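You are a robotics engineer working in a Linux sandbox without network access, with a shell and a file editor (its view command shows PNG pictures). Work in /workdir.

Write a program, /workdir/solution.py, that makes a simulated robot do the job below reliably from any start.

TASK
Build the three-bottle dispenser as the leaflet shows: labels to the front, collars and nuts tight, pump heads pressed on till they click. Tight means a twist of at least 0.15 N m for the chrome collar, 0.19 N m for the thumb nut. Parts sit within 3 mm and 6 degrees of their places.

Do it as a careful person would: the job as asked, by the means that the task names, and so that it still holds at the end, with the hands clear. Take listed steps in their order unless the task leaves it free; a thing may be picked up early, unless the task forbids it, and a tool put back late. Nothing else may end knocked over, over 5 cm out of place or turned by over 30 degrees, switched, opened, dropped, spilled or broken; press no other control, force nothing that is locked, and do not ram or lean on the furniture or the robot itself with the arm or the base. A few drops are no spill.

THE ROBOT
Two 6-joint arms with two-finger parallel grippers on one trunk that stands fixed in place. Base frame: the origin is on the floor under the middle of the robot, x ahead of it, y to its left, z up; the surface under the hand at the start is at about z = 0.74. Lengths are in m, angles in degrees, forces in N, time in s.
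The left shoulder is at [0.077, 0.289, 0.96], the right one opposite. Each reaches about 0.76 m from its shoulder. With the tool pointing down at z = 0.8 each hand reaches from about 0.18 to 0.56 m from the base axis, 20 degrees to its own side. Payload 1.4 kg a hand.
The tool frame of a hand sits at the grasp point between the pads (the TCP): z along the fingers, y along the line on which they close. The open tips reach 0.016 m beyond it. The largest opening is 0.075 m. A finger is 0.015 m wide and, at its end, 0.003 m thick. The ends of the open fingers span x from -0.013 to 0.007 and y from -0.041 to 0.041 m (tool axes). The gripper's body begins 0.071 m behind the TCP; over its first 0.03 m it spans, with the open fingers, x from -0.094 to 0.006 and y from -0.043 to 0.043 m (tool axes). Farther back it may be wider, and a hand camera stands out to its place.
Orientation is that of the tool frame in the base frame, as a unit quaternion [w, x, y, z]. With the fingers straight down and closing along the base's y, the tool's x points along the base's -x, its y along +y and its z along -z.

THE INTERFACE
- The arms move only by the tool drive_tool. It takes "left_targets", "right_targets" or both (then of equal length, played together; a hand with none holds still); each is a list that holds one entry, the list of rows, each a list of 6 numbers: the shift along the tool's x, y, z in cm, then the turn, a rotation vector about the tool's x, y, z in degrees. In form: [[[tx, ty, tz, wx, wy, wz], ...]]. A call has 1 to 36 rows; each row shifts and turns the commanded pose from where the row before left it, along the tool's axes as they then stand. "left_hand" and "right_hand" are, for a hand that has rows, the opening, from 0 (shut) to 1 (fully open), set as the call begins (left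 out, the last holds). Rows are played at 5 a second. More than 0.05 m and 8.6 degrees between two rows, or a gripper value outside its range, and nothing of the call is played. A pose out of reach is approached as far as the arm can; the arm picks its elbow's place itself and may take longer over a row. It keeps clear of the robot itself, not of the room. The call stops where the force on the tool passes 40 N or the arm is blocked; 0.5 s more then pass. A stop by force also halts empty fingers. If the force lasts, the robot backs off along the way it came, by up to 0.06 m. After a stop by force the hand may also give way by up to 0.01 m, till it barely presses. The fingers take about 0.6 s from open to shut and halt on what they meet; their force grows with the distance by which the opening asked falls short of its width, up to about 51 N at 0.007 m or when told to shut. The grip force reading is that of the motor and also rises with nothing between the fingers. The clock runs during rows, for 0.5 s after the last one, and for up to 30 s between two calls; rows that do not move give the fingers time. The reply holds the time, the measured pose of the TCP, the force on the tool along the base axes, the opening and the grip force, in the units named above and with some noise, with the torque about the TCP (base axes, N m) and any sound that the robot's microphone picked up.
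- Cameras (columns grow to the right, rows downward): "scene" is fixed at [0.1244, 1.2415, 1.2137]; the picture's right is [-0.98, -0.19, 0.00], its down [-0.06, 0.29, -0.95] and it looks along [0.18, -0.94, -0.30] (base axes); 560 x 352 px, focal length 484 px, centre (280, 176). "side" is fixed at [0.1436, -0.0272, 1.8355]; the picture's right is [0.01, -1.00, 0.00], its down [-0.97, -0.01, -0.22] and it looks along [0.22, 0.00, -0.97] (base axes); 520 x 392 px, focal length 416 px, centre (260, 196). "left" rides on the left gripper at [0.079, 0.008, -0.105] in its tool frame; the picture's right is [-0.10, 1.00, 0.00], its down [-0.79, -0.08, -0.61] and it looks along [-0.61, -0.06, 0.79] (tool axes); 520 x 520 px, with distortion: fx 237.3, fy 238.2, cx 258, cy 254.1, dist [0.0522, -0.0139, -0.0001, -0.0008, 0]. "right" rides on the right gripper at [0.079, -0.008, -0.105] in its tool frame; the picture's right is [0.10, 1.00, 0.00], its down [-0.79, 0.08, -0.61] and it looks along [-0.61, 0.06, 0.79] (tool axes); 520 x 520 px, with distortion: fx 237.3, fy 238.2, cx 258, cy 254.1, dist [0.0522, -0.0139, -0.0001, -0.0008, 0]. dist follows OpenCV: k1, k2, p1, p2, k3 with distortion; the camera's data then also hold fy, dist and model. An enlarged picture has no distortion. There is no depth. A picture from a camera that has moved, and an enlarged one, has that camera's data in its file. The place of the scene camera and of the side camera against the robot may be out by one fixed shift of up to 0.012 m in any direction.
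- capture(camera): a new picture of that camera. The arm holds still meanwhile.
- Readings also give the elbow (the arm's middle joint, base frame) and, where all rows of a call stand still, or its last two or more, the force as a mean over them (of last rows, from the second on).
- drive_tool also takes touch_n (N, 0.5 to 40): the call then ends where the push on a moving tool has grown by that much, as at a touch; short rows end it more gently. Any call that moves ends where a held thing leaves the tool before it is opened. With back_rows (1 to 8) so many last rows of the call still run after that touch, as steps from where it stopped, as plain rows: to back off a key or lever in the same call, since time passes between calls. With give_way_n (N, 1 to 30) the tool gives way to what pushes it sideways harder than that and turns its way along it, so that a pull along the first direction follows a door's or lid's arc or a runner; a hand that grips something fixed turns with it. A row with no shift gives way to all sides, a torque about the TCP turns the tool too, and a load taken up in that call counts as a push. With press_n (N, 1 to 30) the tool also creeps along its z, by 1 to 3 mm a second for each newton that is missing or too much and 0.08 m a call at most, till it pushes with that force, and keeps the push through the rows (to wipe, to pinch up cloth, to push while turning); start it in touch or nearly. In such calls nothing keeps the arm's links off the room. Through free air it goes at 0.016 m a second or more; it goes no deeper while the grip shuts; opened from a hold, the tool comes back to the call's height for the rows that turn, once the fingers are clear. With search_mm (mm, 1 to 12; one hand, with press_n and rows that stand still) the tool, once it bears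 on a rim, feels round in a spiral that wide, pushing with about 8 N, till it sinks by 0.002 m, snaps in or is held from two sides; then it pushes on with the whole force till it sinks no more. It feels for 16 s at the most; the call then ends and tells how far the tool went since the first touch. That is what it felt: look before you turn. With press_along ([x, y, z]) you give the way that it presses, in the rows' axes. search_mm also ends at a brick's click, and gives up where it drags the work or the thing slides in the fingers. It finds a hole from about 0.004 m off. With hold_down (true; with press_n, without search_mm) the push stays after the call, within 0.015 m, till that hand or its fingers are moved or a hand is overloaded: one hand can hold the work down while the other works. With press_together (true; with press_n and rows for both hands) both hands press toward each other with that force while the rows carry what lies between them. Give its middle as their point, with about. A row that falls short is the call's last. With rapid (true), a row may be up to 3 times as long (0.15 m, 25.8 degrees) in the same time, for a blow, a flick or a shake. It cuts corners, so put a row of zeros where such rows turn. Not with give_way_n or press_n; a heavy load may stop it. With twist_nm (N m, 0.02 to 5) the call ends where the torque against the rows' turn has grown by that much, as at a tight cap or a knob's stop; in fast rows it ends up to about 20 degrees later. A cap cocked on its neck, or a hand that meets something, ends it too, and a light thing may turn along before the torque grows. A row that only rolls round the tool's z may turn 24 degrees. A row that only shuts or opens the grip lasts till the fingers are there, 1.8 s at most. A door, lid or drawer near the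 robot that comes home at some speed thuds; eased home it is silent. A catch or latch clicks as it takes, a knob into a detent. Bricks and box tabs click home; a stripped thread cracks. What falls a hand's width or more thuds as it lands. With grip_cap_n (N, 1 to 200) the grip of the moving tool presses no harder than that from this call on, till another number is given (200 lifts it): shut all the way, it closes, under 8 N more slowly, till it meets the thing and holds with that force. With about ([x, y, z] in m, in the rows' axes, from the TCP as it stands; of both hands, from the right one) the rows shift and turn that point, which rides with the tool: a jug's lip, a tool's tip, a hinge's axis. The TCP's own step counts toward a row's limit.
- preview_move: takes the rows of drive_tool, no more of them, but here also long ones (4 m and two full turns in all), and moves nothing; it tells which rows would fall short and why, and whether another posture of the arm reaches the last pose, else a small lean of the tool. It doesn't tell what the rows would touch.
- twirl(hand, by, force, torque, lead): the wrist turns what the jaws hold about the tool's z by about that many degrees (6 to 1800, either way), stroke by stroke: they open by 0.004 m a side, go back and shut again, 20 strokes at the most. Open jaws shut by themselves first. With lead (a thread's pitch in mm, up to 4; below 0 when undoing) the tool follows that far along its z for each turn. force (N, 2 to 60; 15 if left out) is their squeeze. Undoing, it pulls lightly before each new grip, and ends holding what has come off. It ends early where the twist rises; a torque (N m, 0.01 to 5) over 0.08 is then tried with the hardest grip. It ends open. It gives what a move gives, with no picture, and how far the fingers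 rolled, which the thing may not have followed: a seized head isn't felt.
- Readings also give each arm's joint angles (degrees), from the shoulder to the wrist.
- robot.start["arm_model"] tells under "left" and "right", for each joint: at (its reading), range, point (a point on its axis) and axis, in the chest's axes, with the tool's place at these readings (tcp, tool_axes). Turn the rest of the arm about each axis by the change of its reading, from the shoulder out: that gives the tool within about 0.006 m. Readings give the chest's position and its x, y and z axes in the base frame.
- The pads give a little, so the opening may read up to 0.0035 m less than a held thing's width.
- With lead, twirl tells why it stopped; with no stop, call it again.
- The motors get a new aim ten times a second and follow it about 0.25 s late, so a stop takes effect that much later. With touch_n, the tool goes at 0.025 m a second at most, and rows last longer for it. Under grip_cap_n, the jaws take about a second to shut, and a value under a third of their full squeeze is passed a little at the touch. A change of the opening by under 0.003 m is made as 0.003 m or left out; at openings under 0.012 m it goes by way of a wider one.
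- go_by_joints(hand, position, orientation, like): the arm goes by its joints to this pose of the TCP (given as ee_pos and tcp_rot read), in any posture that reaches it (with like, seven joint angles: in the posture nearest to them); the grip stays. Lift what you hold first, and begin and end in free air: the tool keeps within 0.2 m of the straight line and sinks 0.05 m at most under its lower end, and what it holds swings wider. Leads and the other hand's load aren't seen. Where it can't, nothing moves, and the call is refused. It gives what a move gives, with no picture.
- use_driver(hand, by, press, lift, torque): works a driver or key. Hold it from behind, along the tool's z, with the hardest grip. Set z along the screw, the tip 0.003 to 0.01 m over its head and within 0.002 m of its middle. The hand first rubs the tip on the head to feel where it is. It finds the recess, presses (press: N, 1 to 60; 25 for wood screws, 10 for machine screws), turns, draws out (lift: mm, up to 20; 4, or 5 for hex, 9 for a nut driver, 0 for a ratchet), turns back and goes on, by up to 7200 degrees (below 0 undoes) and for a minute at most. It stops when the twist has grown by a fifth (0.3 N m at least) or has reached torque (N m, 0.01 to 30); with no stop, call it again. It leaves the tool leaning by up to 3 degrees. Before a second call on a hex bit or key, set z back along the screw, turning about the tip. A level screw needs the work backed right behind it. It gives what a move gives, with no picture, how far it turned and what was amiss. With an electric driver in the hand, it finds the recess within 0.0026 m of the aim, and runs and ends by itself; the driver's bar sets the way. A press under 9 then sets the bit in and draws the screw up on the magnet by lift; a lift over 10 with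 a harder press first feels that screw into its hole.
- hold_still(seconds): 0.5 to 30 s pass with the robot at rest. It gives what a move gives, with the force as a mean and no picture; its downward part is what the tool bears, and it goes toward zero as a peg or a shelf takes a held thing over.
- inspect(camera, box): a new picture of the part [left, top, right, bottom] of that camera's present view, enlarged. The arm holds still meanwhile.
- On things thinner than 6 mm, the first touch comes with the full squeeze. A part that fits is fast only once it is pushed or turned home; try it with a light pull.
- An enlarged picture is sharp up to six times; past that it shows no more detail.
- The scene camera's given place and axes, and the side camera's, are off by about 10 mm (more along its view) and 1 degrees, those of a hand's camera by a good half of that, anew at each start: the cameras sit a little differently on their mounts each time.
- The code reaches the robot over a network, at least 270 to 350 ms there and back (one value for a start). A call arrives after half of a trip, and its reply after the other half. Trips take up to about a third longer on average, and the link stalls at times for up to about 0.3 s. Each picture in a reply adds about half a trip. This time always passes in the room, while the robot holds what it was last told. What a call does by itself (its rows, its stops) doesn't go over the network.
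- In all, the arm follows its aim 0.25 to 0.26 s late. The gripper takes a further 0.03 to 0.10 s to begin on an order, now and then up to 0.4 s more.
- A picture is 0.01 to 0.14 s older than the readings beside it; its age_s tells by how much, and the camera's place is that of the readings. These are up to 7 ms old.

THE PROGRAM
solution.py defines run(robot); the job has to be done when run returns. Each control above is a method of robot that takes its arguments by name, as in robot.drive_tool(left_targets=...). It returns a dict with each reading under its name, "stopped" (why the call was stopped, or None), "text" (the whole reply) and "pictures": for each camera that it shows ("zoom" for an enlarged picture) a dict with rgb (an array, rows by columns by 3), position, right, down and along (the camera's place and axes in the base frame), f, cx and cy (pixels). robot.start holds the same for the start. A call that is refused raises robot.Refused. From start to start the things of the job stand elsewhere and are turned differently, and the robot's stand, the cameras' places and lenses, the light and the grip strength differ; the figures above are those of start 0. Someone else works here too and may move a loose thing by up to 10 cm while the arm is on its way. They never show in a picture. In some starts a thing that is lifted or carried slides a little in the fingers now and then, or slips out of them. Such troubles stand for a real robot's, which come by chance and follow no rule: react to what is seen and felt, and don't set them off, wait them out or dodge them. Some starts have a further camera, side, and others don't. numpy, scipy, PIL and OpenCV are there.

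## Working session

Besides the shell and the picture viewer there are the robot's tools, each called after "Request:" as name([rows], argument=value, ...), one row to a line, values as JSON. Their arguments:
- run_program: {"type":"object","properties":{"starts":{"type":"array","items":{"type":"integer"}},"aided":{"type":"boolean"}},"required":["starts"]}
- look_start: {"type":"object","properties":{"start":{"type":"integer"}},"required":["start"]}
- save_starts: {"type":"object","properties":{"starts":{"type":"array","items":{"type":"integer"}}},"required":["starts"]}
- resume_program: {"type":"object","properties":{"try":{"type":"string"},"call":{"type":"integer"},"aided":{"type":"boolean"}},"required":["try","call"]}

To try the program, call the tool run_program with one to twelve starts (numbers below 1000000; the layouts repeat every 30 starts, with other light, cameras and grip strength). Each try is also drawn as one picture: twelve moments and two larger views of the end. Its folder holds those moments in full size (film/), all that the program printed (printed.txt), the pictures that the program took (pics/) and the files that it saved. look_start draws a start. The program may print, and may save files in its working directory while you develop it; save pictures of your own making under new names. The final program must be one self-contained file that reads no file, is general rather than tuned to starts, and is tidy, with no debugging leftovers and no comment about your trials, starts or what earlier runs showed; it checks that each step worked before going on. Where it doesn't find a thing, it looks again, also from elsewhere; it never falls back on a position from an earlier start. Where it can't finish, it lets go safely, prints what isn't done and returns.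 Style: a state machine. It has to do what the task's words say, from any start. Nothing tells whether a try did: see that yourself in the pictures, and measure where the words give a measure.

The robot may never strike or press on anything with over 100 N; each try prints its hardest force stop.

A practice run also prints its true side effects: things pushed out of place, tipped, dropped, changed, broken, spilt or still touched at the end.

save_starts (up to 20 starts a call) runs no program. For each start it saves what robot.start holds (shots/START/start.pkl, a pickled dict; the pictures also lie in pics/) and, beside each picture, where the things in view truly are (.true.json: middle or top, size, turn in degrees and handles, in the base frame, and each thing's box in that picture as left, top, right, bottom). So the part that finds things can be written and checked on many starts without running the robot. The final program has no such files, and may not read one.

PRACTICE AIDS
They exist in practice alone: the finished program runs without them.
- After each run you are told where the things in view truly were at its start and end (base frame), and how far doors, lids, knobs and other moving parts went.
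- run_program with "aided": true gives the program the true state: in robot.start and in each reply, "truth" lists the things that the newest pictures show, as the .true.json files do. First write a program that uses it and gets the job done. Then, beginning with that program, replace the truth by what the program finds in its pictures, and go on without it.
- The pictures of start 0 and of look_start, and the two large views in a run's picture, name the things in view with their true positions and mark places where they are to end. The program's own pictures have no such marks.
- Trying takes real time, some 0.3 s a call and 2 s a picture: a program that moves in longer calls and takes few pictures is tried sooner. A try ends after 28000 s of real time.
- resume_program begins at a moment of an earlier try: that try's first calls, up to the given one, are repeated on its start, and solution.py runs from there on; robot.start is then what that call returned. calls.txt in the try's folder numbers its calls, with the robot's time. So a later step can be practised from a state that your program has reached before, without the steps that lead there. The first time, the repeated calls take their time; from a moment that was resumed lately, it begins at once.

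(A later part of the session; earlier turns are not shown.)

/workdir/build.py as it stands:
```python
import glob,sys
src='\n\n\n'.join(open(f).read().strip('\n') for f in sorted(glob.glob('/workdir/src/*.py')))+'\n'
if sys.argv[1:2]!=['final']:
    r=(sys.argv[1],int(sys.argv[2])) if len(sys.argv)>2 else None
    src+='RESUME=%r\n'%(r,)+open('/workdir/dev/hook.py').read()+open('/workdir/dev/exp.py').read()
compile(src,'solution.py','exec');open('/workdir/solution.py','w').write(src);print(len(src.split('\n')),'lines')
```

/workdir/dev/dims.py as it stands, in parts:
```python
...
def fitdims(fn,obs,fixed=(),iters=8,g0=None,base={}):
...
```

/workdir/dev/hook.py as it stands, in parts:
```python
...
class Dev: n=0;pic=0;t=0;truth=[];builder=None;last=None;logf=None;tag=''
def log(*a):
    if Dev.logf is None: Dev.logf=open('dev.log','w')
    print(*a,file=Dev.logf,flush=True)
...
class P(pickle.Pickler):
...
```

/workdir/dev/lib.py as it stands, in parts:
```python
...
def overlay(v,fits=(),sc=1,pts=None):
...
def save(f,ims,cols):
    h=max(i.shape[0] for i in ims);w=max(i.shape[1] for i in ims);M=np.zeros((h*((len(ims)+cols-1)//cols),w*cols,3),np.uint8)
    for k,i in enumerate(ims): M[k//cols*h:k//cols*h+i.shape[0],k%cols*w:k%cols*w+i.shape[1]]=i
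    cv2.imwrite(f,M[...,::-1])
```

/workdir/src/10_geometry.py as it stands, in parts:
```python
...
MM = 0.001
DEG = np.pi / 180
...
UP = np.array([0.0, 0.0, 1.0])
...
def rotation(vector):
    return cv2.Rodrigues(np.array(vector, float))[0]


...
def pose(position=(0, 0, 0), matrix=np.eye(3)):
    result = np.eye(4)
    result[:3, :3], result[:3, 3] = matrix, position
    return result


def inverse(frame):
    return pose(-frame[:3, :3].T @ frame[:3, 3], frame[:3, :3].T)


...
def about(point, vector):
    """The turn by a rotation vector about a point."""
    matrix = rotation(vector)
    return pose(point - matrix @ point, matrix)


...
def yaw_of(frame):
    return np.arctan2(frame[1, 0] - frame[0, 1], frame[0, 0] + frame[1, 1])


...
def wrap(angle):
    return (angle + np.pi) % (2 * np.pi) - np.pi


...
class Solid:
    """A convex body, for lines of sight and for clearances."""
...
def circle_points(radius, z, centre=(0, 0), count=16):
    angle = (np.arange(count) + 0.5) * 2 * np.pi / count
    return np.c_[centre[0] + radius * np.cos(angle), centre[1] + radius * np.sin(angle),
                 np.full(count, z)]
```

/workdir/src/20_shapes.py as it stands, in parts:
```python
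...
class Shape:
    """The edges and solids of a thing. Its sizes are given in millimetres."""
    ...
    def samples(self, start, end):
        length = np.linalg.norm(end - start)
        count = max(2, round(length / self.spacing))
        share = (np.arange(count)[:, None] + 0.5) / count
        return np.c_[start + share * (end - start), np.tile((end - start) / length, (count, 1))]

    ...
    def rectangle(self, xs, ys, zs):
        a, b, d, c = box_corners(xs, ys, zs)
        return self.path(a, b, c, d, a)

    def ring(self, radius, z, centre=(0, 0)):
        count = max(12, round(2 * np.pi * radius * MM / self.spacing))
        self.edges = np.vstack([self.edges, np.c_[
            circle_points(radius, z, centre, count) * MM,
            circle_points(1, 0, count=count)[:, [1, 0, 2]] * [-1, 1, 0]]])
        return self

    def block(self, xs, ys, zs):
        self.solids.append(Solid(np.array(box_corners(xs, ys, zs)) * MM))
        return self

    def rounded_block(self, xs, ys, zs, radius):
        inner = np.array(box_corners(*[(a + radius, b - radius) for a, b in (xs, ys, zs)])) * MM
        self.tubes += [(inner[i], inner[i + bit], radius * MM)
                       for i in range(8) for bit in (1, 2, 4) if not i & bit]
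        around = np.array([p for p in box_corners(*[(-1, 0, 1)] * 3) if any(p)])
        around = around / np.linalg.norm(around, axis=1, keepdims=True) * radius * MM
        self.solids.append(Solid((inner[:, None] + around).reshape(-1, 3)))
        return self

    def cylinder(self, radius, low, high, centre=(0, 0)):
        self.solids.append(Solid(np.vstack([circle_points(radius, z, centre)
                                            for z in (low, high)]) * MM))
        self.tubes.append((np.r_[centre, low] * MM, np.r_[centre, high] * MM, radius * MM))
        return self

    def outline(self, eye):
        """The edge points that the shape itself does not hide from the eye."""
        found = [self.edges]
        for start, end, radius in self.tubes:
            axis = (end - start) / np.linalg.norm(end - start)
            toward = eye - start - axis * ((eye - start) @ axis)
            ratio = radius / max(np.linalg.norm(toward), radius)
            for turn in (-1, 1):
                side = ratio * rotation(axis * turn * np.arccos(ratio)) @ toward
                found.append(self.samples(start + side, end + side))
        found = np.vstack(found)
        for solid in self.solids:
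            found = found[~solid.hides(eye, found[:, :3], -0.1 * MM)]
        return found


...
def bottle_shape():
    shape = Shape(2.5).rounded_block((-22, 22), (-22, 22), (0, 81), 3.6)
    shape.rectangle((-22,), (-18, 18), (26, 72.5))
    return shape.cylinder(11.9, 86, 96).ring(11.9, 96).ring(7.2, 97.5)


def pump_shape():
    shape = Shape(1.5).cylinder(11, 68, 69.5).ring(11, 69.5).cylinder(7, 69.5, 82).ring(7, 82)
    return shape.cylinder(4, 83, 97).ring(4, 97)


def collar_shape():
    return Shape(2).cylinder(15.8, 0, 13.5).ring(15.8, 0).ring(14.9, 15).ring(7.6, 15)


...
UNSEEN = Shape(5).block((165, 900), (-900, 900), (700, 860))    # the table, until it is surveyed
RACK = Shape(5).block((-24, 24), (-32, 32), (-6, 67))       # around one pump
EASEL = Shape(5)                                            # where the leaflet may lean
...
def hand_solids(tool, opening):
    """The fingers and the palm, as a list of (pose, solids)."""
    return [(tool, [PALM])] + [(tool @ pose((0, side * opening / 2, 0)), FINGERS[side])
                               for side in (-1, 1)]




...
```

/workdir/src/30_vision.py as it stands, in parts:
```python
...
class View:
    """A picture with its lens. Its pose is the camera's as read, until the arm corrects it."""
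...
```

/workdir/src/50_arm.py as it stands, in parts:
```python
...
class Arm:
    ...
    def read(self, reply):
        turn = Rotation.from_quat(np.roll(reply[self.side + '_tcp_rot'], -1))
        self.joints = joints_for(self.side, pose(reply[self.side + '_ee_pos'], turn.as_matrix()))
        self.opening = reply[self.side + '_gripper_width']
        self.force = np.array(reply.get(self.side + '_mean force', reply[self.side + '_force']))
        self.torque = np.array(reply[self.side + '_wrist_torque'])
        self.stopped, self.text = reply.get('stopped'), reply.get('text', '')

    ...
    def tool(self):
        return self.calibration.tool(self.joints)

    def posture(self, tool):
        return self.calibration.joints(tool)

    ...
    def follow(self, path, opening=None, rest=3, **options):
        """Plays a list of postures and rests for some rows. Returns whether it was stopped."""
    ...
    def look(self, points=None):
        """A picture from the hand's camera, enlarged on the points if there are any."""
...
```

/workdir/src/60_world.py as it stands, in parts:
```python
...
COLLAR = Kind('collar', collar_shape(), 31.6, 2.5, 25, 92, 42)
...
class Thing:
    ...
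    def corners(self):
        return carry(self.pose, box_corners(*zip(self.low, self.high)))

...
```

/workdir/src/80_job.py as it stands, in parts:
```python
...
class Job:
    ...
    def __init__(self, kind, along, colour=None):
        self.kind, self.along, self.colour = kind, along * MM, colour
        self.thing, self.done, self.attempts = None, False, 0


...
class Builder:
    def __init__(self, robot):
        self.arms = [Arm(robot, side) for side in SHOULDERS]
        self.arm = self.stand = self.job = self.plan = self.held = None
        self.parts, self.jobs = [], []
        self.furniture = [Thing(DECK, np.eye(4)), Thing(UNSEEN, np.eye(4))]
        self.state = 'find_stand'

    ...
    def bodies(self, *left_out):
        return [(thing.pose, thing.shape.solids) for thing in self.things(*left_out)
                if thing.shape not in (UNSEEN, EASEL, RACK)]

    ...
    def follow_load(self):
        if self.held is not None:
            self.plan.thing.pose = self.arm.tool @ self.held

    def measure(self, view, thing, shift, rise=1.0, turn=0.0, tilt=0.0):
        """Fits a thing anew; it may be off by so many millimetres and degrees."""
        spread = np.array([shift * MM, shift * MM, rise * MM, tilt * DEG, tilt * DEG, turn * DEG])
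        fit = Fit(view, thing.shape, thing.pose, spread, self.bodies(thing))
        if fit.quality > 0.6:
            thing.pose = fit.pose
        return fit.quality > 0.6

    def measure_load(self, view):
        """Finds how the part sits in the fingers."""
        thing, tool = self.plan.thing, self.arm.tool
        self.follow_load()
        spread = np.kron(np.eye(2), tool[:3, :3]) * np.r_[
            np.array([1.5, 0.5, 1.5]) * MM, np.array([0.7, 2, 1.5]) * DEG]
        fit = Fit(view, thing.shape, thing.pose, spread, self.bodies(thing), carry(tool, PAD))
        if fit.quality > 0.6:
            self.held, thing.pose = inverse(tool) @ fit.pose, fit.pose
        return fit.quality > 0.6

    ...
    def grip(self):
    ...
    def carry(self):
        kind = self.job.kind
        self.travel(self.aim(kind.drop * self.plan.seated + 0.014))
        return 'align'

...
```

View /tmp/m.png

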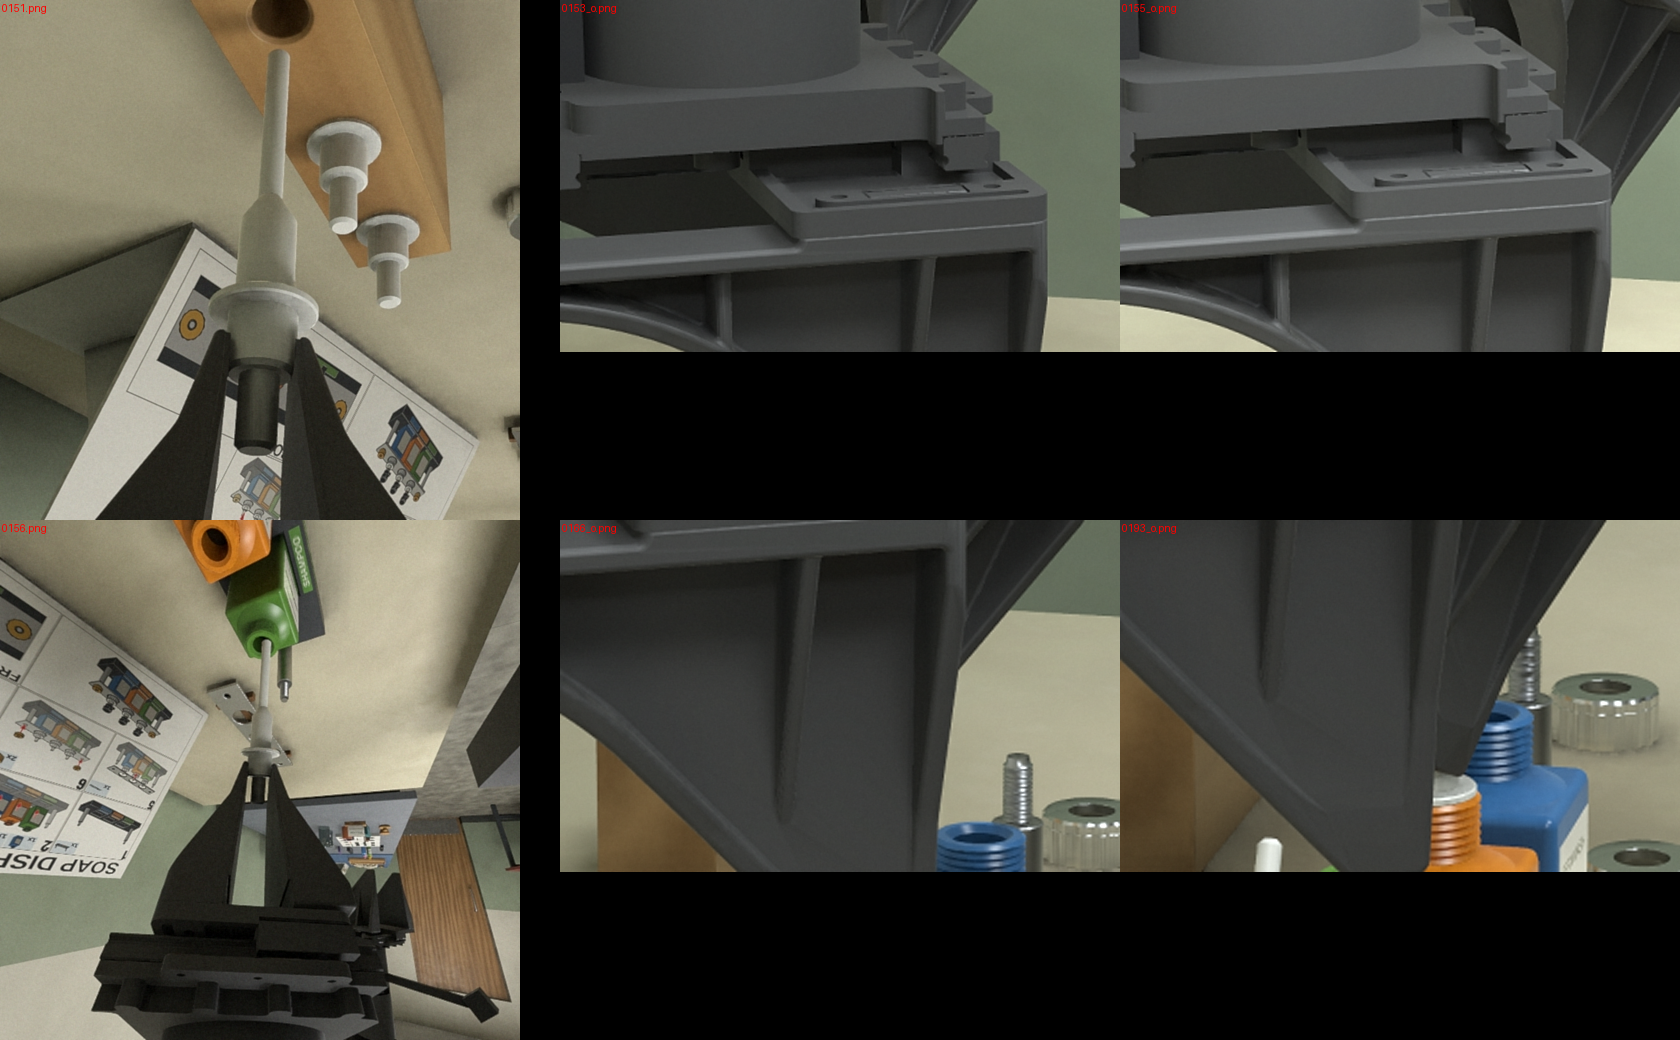

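```bash
cd /workdir && cat dev/dims.py dev/lib.py; ls runs/011_start0/v | head -30
```

```text
from lib import *
import inspect
def fitdims(fn,obs,fixed=(),iters=8,g0=None,base={}):
    g={k:float(p.default) for k,p in inspect.signature(fn).parameters.items()}
    g.update(g0 or {});K=[k for k in g if k not in fixed];start=dict(g)
    for it in range(iters):
        S=fn(**g);H=np.eye(len(K))/1.5**2;b=np.array([start[k]-g[k] for k in K])/1.5**2;fits=[]
        Sd=[fn(**{**g,k:g[k]+1e-3}) for k in K]
        for v,T,sp in obs:
            f=Fit(v,S,T,sp);fits.append(f)
            if f.quality<.2:continue
            e=f.edges(14);loose=6 if it<iters/2 else 2.5;off,ok=e.nearest(1+loose*np.median(e.noise))
            eye=carry(inverse(f.pose),v.pose[:3,3]);B=[]
            for s in Sd:
                o=s.outline(eye)[:,:3];i=np.linalg.norm(e.local[:,None]-o[None],axis=2).argmin(1);d=o[i]-e.local;d[np.linalg.norm(d,axis=1)>1e-5]=0
                B.append(((d@f.pose[:3,:3].T)*e.jacobian[:,:3]).sum(1)/1e-3)
            B=np.array(B).T;A=e.jacobian@f.spread;w=ok/e.noise**2/(1+(off/e.noise/loose)**2)**2/4
            Ai=np.linalg.inv(A.T@(w[:,None]*A)+np.eye(A.shape[1]));AB=A.T@(w[:,None]*B)
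            H+=B.T@(w[:,None]*B)-AB.T@Ai@AB;b+=B.T@(w*off)-AB.T@Ai@(A.T@(w*off)-f.amounts)
        for k,d in zip(K,np.linalg.solve(H,b)):g[k]+=d
    print(fn.__name__,{k:round(float(x),2) for k,x in g.items()},'sd',np.sqrt(np.diag(np.linalg.inv(H))))
    for f in fits[:7]: print('   q%.2f'%f.quality,getattr(f,'twist',np.zeros(6))/np.r_[[MM]*3,[DEG]*3])
    return fits
if __name__=='__main__':
    cal={}
    for h,(M,x) in pickle.load(open('cal1.pkl','rb')).items(): c=cal[h]=Calibration(h,M);c.values=x
    def mk(l):
        v=View(l['pic']);c=cal[l['cam']];q=joints_for(l['cam'],v.pose@inverse(c.mount));v.pose=c.camera(q);v.hand=hand_solids(v.pose@inverse(c.mount),.075);return v
    L=pickle.load(open('../runs/004_start0/log.pkl','rb'));L5=pickle.load(open('../runs/005_start0/log.pkl','rb'))
    TH=json.load(open('../shots/0/pics/000_side.true.json'))['things'];ims=[]
    def tp(t):return upright((*t['centre'][:2],t['foot_top_z'][0]),(t['yaw']+90)*DEG)@pose((.0095*('head' in t['name']),0,0))
    for name,fn,extra,yaw in (('bottle',bottle_shape,[],1),('nut',nut_shape,['headz','collar','head'],0),('head',head_shape,['headz'],1),('plate',plate_shape,[],.5)):
        obs=[]
        for l in [l for l in L if l['tag'].endswith(name+'z')]+[l for l in L5 if l['tag'] in extra]+([L[i] for i in(0,1,17,18,20,22,24,26,29)] if name in('bottle','plate') else []):
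            v=mk(l)
            for t in TH:
                u=v.project(np.array(t['centre'])+[0,0,.03*(name=='pump')])
                if t['name'].endswith(name) and (abs(u-260)<225).all() and v.sees(np.array([t['centre']]))[0]: obs.append((v,tp(t),np.r_[2.5*MM,2.5*MM,1*MM,.3*DEG,.3*DEG,yaw*DEG]))
        fits=fitdims(fn,obs,fixed=('w','n0','top','l'))
        for v in (obs[0][0],obs[2][0] if name=='bottle' else [o for o in obs if o[0].focal[0]>300][-1][0]): ims.append(overlay(v,[f for f in fits if f.view is v]))
    fits=fitdims(stand_shape,[(mk(l),pose((.37,.05,.74)),np.r_[[1.5*MM]*3,[.3*DEG]*3]) for l in L if l['tag'] in('stand','standz')][::2])
    save('/tmp/a.png',ims[:8],4)
import glob,pickle,sys,json
for _f in sorted(glob.glob('/workdir/src/*.py')): exec(compile(open(_f).read(),_f,'exec'))
np.set_printoptions(precision=2,suppress=True,linewidth=170)
def overlay(v,fits=(),sc=1,pts=None):
    im=cv2.resize(v.rgb,None,fx=sc,fy=sc,interpolation=cv2.INTER_CUBIC)
    def dot(u,c):
        if abs(u).max()<5000: cv2.circle(im,tuple(np.round(((u+.5)*sc-.5)*16).astype(int)),16,c,-1,cv2.LINE_AA,4)
    for f in fits:
        if f.quality>0:
            for u,m in zip(v.project(carry(f.pose,f.local)),f.matched): dot(u,(0,255,255) if m else (255,0,0))
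    if pts is not None:
        for u in v.project(pts): dot(u,(255,0,255))
    return im
def save(f,ims,cols):
    h=max(i.shape[0] for i in ims);w=max(i.shape[1] for i in ims);M=np.zeros((h*((len(ims)+cols-1)//cols),w*cols,3),np.uint8)
    for k,i in enumerate(ims): M[k//cols*h:k//cols*h+i.shape[0],k%cols*w:k%cols*w+i.shape[1]]=i
    cv2.imwrite(f,M[...,::-1])
0151.pkl
0151.png
0153_o.png
0155_o.png
0156.pkl
0156.png
0157.jpg
0157.pkl
0157.png
0158.jpg
0158.pkl
0158.png
0162.jpg
0162.pkl
0162.png
0165.jpg
0165.pkl
0165.png
0166_o.png
0169.jpg
0169.pkl
0169.png
0170.jpg
0170.pkl
0170.png
0172.jpg
0172.pkl
0172.png
0175.jpg
0175.pkl
```

```bash
cd /workdir && python3 - <<'E'
p='src/20_shapes.py';s=open(p).read()
s=s.replace('''        self.tubes += [(inner[i], inner[i + bit], radius * MM)
''','''        self.tubes += [(inner[i], inner[i + bit], radius * MM, radius * MM)
''')
a=s.index('    def cylinder(');b=s.index('    def outline(')
s=s[:a]+'''    def cone(self, radii, low, high, centre=(0, 0)):
        self.solids.append(Solid(np.vstack([circle_points(radius, z, centre)
                                            for radius, z in zip(radii, (low, high))]) * MM))
        self.tubes.append((np.r_[centre, low] * MM, np.r_[centre, high] * MM,
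                           radii[0] * MM, radii[1] * MM))
        return self

    def cylinder(self, radius, low, high, centre=(0, 0)):
        return self.cone((radius, radius), low, high, centre)

'''+s[b:]
a=s.index('        for start, end, radius in self.tubes');b=s.index('        found = np.vstack(found)')
s=s[:a]+'''        for start, end, first, second in self.tubes:
            length = np.linalg.norm(end - start)
            axis = (end - start) / length
            along = (eye - start) @ axis
            toward = eye - start - axis * along
            away = np.linalg.norm(toward) + 1e-9
            ratio = (first + (second - first) * along / length) / away
            for turn in (-1, 1) if abs(ratio) < 1 else ():
                side = rotation(axis * turn * np.arccos(ratio)) @ toward / away
                found.append(self.samples(start + first * side, end + second * side))
'''+s[b:]
open(p,'w').write(s)
E
cat >> dev/lib.py <<'E'
def load_view(run,n):
    d=pickle.load(open('/workdir/runs/%s/v/%04d.pkl'%(run,n),'rb'));P=d['pose']
    v=View(dict(right=P[:3,0],down=P[:3,1],along=P[:3,2],position=P[:3,3],f=d['focal'][0],fy=d['focal'][1],cx=d['centre'][0]+.5,cy=d['centre'][1]+.5,dist=d['dist'],rgb=cv2.imread('/workdir/runs/%s/v/%04d.png'%(run,n))[...,::-1]))
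    v.hand=hand_solids(d['tool'],d['opening']) if d['tool'] is not None else [];v.d=d;v.n=n
    return v
E
cat > dev/t7.py <<'E'
from dims import *
def pump(tr=3,t0=0,c0=37,c1=43,br=6.5,fr=11,f0=68,f1=69.5,ur=7,u1=82,sr=4,s1=96,tp=3.2,top=97):
    s=Shape(1.5).cylinder(tr,t0,c0).ring(tr,t0).cone((tr,br),c0,c1).cylinder(br,c1,f0)
    s.cylinder(fr,f0,f1).ring(fr,f1).ring(fr,f0).cylinder(ur,f1,u1).ring(ur,u1)
    return s.cylinder(sr,u1,s1).ring(sr,s1).ring(tp,top)
R='011_start0'
v=load_view(R,151);v0=load_view('006_start0',150);T=v0.d['fits'][0]['pose']
obs=[(v,T,np.r_[[1*MM]*3,1*DEG,1*DEG,0])]
for n in (182,185,187,175,172,197,199,202):
    v=load_view(R,n);obs.append((v,v.d['fits'][0]['pose'],np.r_[[1*MM]*3,.5*DEG,.5*DEG,0]))
for n,k in((184,185),):
    v=load_view(R,n);obs.append((v,load_view(R,k).d['fits'][0]['pose'],np.r_[[1*MM]*3,.5*DEG,.5*DEG,0]))
fits=fitdims(pump,obs[:4]+obs[-1:],fixed=('top','f0'))
save('/tmp/a.png',[overlay(f.view,[f]) for f in fits],3)
E
cd dev && python3 t7.py
```

```text
pump {'tr': 2.65, 't0': -1.23, 'c0': 40.17, 'c1': 46.33, 'br': 6.1, 'fr': 10.98, 'f0': 68.0, 'f1': 68.8, 'ur': 6.05, 'u1': 81.75, 'sr': 4.06, 's1': 96.02, 'tp': 3.02, 'top': 97.0} sd [0.02 0.37 0.26 0.25 0.04 0.05 0.06 0.07 0.06 0.03 0.07 0.07]
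   q0.95 [ 0.55  1.1   0.39 -0.48  0.25  0.  ]
   q0.91 [-0.01  1.34  0.19 -0.25  0.21  0.  ]
   q0.94 [ 0.59  0.88  0.15 -0.49  0.13  0.  ]
   q0.92 [ 0.3   0.69  0.15 -0.64  0.32  0.  ]
   q0.77 [ 0.12  0.64  0.89  0.2  -0.13  0.  ]
```

View /tmp/a.png

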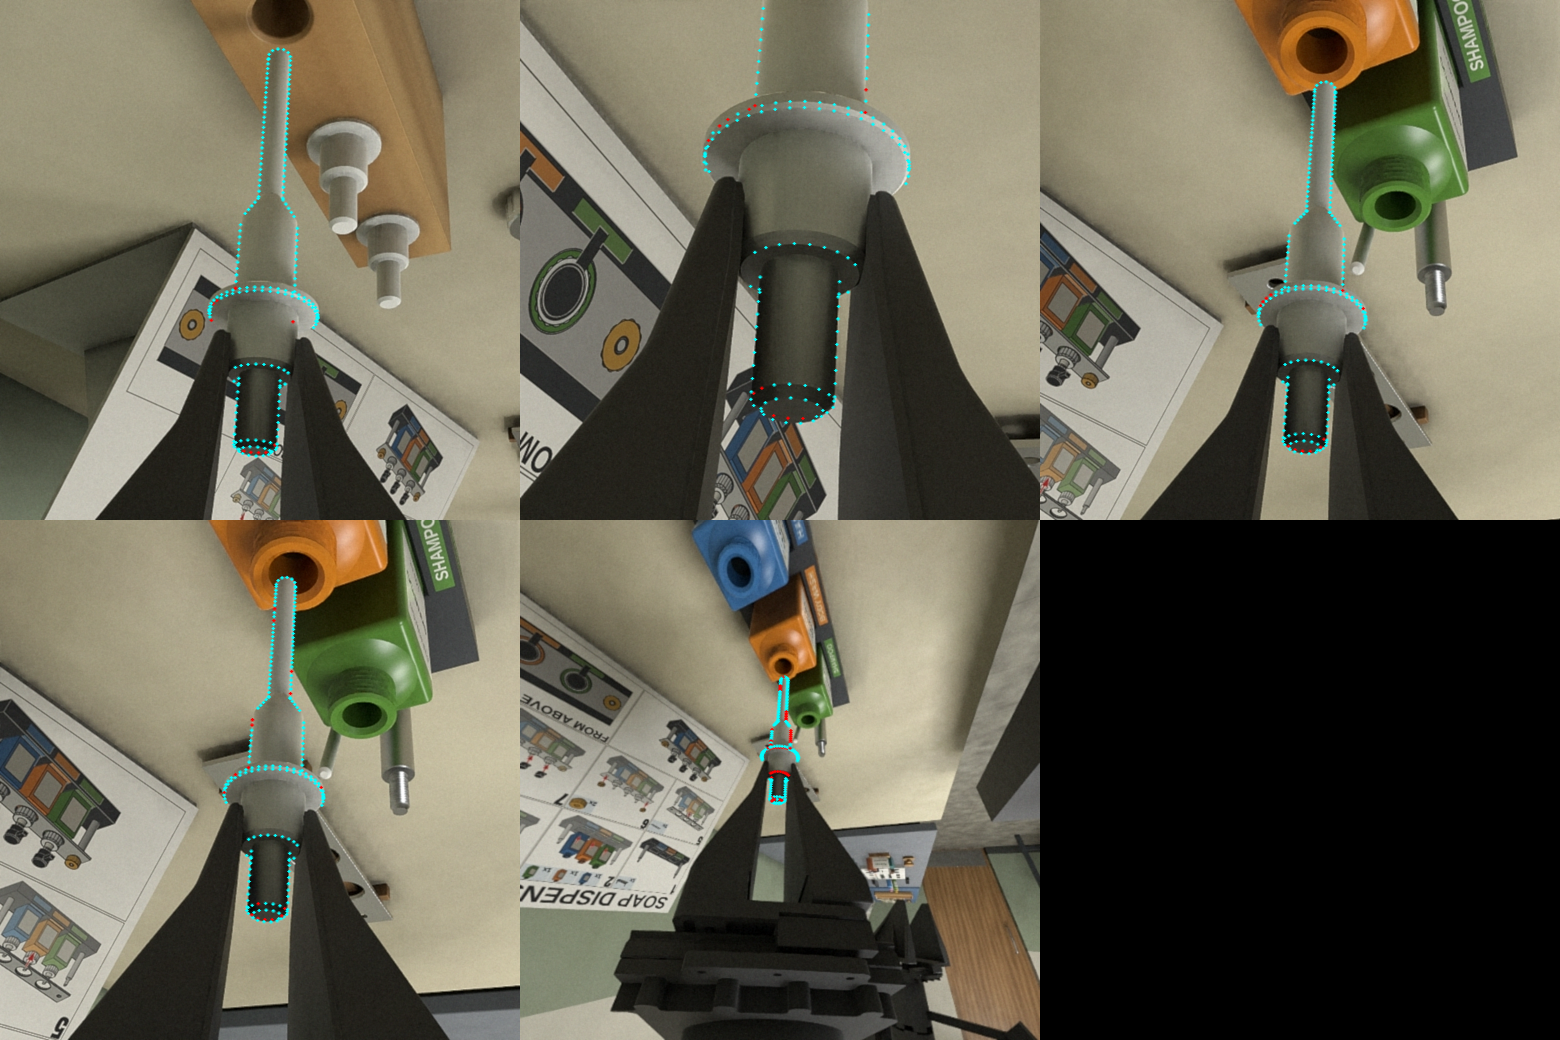

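```bash
cd /workdir && python3 - <<'E'
p='src/20_shapes.py';s=open(p).read()
a=s.index('def pump_shape');b=s.index('def collar_shape')
s=s[:a]+'''def pump_shape():
    shape = Shape(1.5).cylinder(2.65, 0, 40).ring(2.65, 0).cone((2.65, 6.1), 40, 46.3)
    shape.cylinder(6.1, 46.3, 68).cylinder(11, 68, 69.2).ring(11, 69.2)
    shape.cylinder(6.8, 69.2, 81.2).ring(6.8, 81.2)
    return shape.cylinder(4, 81.2, 96).ring(4, 96)


'''+s[b:]
s=s.replace('''    shape.rectangle((-22,), (-18, 18), (26, 72.5))
''','''    shape.rectangle((-22,), (-18, 18), (26, 72.5)).block((-8, 8), (-8, 8), (81, 97))
''')
open(p,'w').write(s)
p='src/80_job.py';s=open(p).read()
s=s.replace("not in (UNSEEN, EASEL, RACK)","not in (UNSEEN, EASEL)")
s=s.replace("np.array([0.7, 2, 1.5]) * DEG","np.array([0.7, 3, 1.5]) * DEG")
open(p,'w').write(s)
E
cat > dev/exp.py <<'E'
def down(a): return (a.tool[:3,:3].T@-UP).tolist()
def height(b): b.follow_load();return carry(inverse(b.stand.pose),b.plan.thing.pose[:3,3])/MM
def near(b,name,P):
    c=[t for t in Dev.truth if t['name'].endswith(name)]
    if not c: return None
    t=min(c,key=lambda t:np.linalg.norm(np.array(t['centre'][:2])-P[:2,3]));return {k:t[k] for k in('centre','foot_top_z','yaw','tilt')}
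def refresh(b):
    for t in b.parts:
        if t.shape is t.kind.shape: t.__init__(t.shape,t.pose,t.kind,t.colour)
def experiment(b):
    a=b.arm
    if not hasattr(Dev,'fresh'): Dev.fresh=1;refresh(b)
    if b.state=='release': log('   height',height(b),a.stopped)
    if b.state=='release' and b.job.kind is COLLAR:
        t=b.plan.thing;G=a.tool;c=t.pose[:3,3].copy();log('  truth',near(b,'collar',t.pose))
        for k in range(12):
            T=a.tool;path=[a.posture(about(c,UP*-x*DEG)@T) for x in np.arange(5,(31 if k==0 else 61),5)]
            a.follow(path,rest=2,press_n=3,press_along=down(a),twist_nm=.25)
            st=a.stopped;tq=a.torque[2];h=height(b);v=a.look(t.corners());b.measure_load(v)
            log('  STROKE',k,'turned %.0f'%(wrap(yaw_of(a.tool@inverse(T)))/DEG),'Tz',tq,h,near(b,'collar',t.pose),near(b,'stand',t.pose),st)
            if st: break
            c=t.pose[:3,3].copy();z=a.tool[2,3];b.held=None;a.grip(t.kind.width+.01)
            T=a.tool;a.follow([a.posture(about(c,UP*x*DEG)@T) for x in np.arange(7.5,61,7.5)],rest=2)
            b.measure(a.look(t.corners()),t,1,1);a.grip(0,20);b.held=inverse(a.tool)@t.pose
        return True
E
python3 build.py 006_start0 150
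```

```text
1293 lines
```

Request:
resume_program(try="006_start0", call=150, aided=true)

```text
start 0: the program ran to its end; ended at 543 s after 147 calls; force stops 0; side effects: hk disp bottle0 is still touched; hk disp collar2 is still touched; picture: runs/012_start0/film.png
truly, at the start (base frame, m): square shampoo bottle middle [0.364, 0.335, 0.789], turned -71.0 degrees; white pump middle [0.5, -0.202, 0.795], turned -90.0 degrees; square body wash bottle middle [0.382, 0.474, 0.789], turned 12.0 degrees; white pump middle [0.5, -0.25, 0.795], turned -90.0 degrees; square hand soap bottle middle [0.227, 0.171, 0.789], turned -53.0 degrees; white pump middle [0.5, -0.298, 0.795], turned -90.0 degrees; locking plate middle [0.48, 0.35, 0.754], turned -90.0 degrees; chrome collar middle [0.453, -0.095, 0.747], turned 56.0 degrees; pump head middle [0.246, -0.066, 0.75], turned -116.0 degrees; chrome collar middle [0.36, -0.182, 0.747], turned -69.0 degrees; pump head middle [0.286, -0.233, 0.75], turned -78.0 degrees; chrome collar middle [0.398, -0.338, 0.747], turned -56.0 degrees; pump head middle [0.299, -0.34, 0.75], turned -63.0 degrees; thumb nut middle [0.268, -0.144, 0.747], turned -102.0 degrees; thumb nut middle [0.223, -0.327, 0.747], turned -134.0 degrees; dispenser stand middle [0.37, 0.05, 0.795], turned -90.0 degrees
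truly, at the end (base frame, m): square shampoo bottle middle [0.37, 0.111, 0.796], turned -88.0 degrees; white pump middle [0.37, 0.05, 0.825], turned -121.0 degrees; square body wash bottle middle [0.369, 0.05, 0.795], turned -90.0 degrees; white pump middle [0.37, -0.013, 0.825], turned -150.0 degrees; square hand soap bottle middle [0.37, -0.013, 0.795], turned -90.0 degrees; white pump middle [0.37, 0.111, 0.826], turned 158.0 degrees; locking plate middle [0.48, 0.35, 0.754], turned -90.0 degrees; chrome collar middle [0.453, -0.095, 0.747], turned 56.0 degrees; pump head middle [0.246, -0.066, 0.75], turned -116.0 degrees; chrome collar middle [0.36, -0.182, 0.747], turned -69.0 degrees; pump head middle [0.286, -0.233, 0.75], turned -78.0 degrees; chrome collar middle [0.37, 0.11, 0.847], turned 24.0 degrees; pump head middle [0.299, -0.34, 0.75], turned -63.0 degrees; thumb nut middle [0.268, -0.144, 0.747], turned -102.0 degrees; thumb nut middle [0.223, -0.327, 0.747], turned -134.0 degrees; dispenser stand middle [0.37, 0.05, 0.795], turned -90.0 degrees
calls 297 time 542.1 real 378
```

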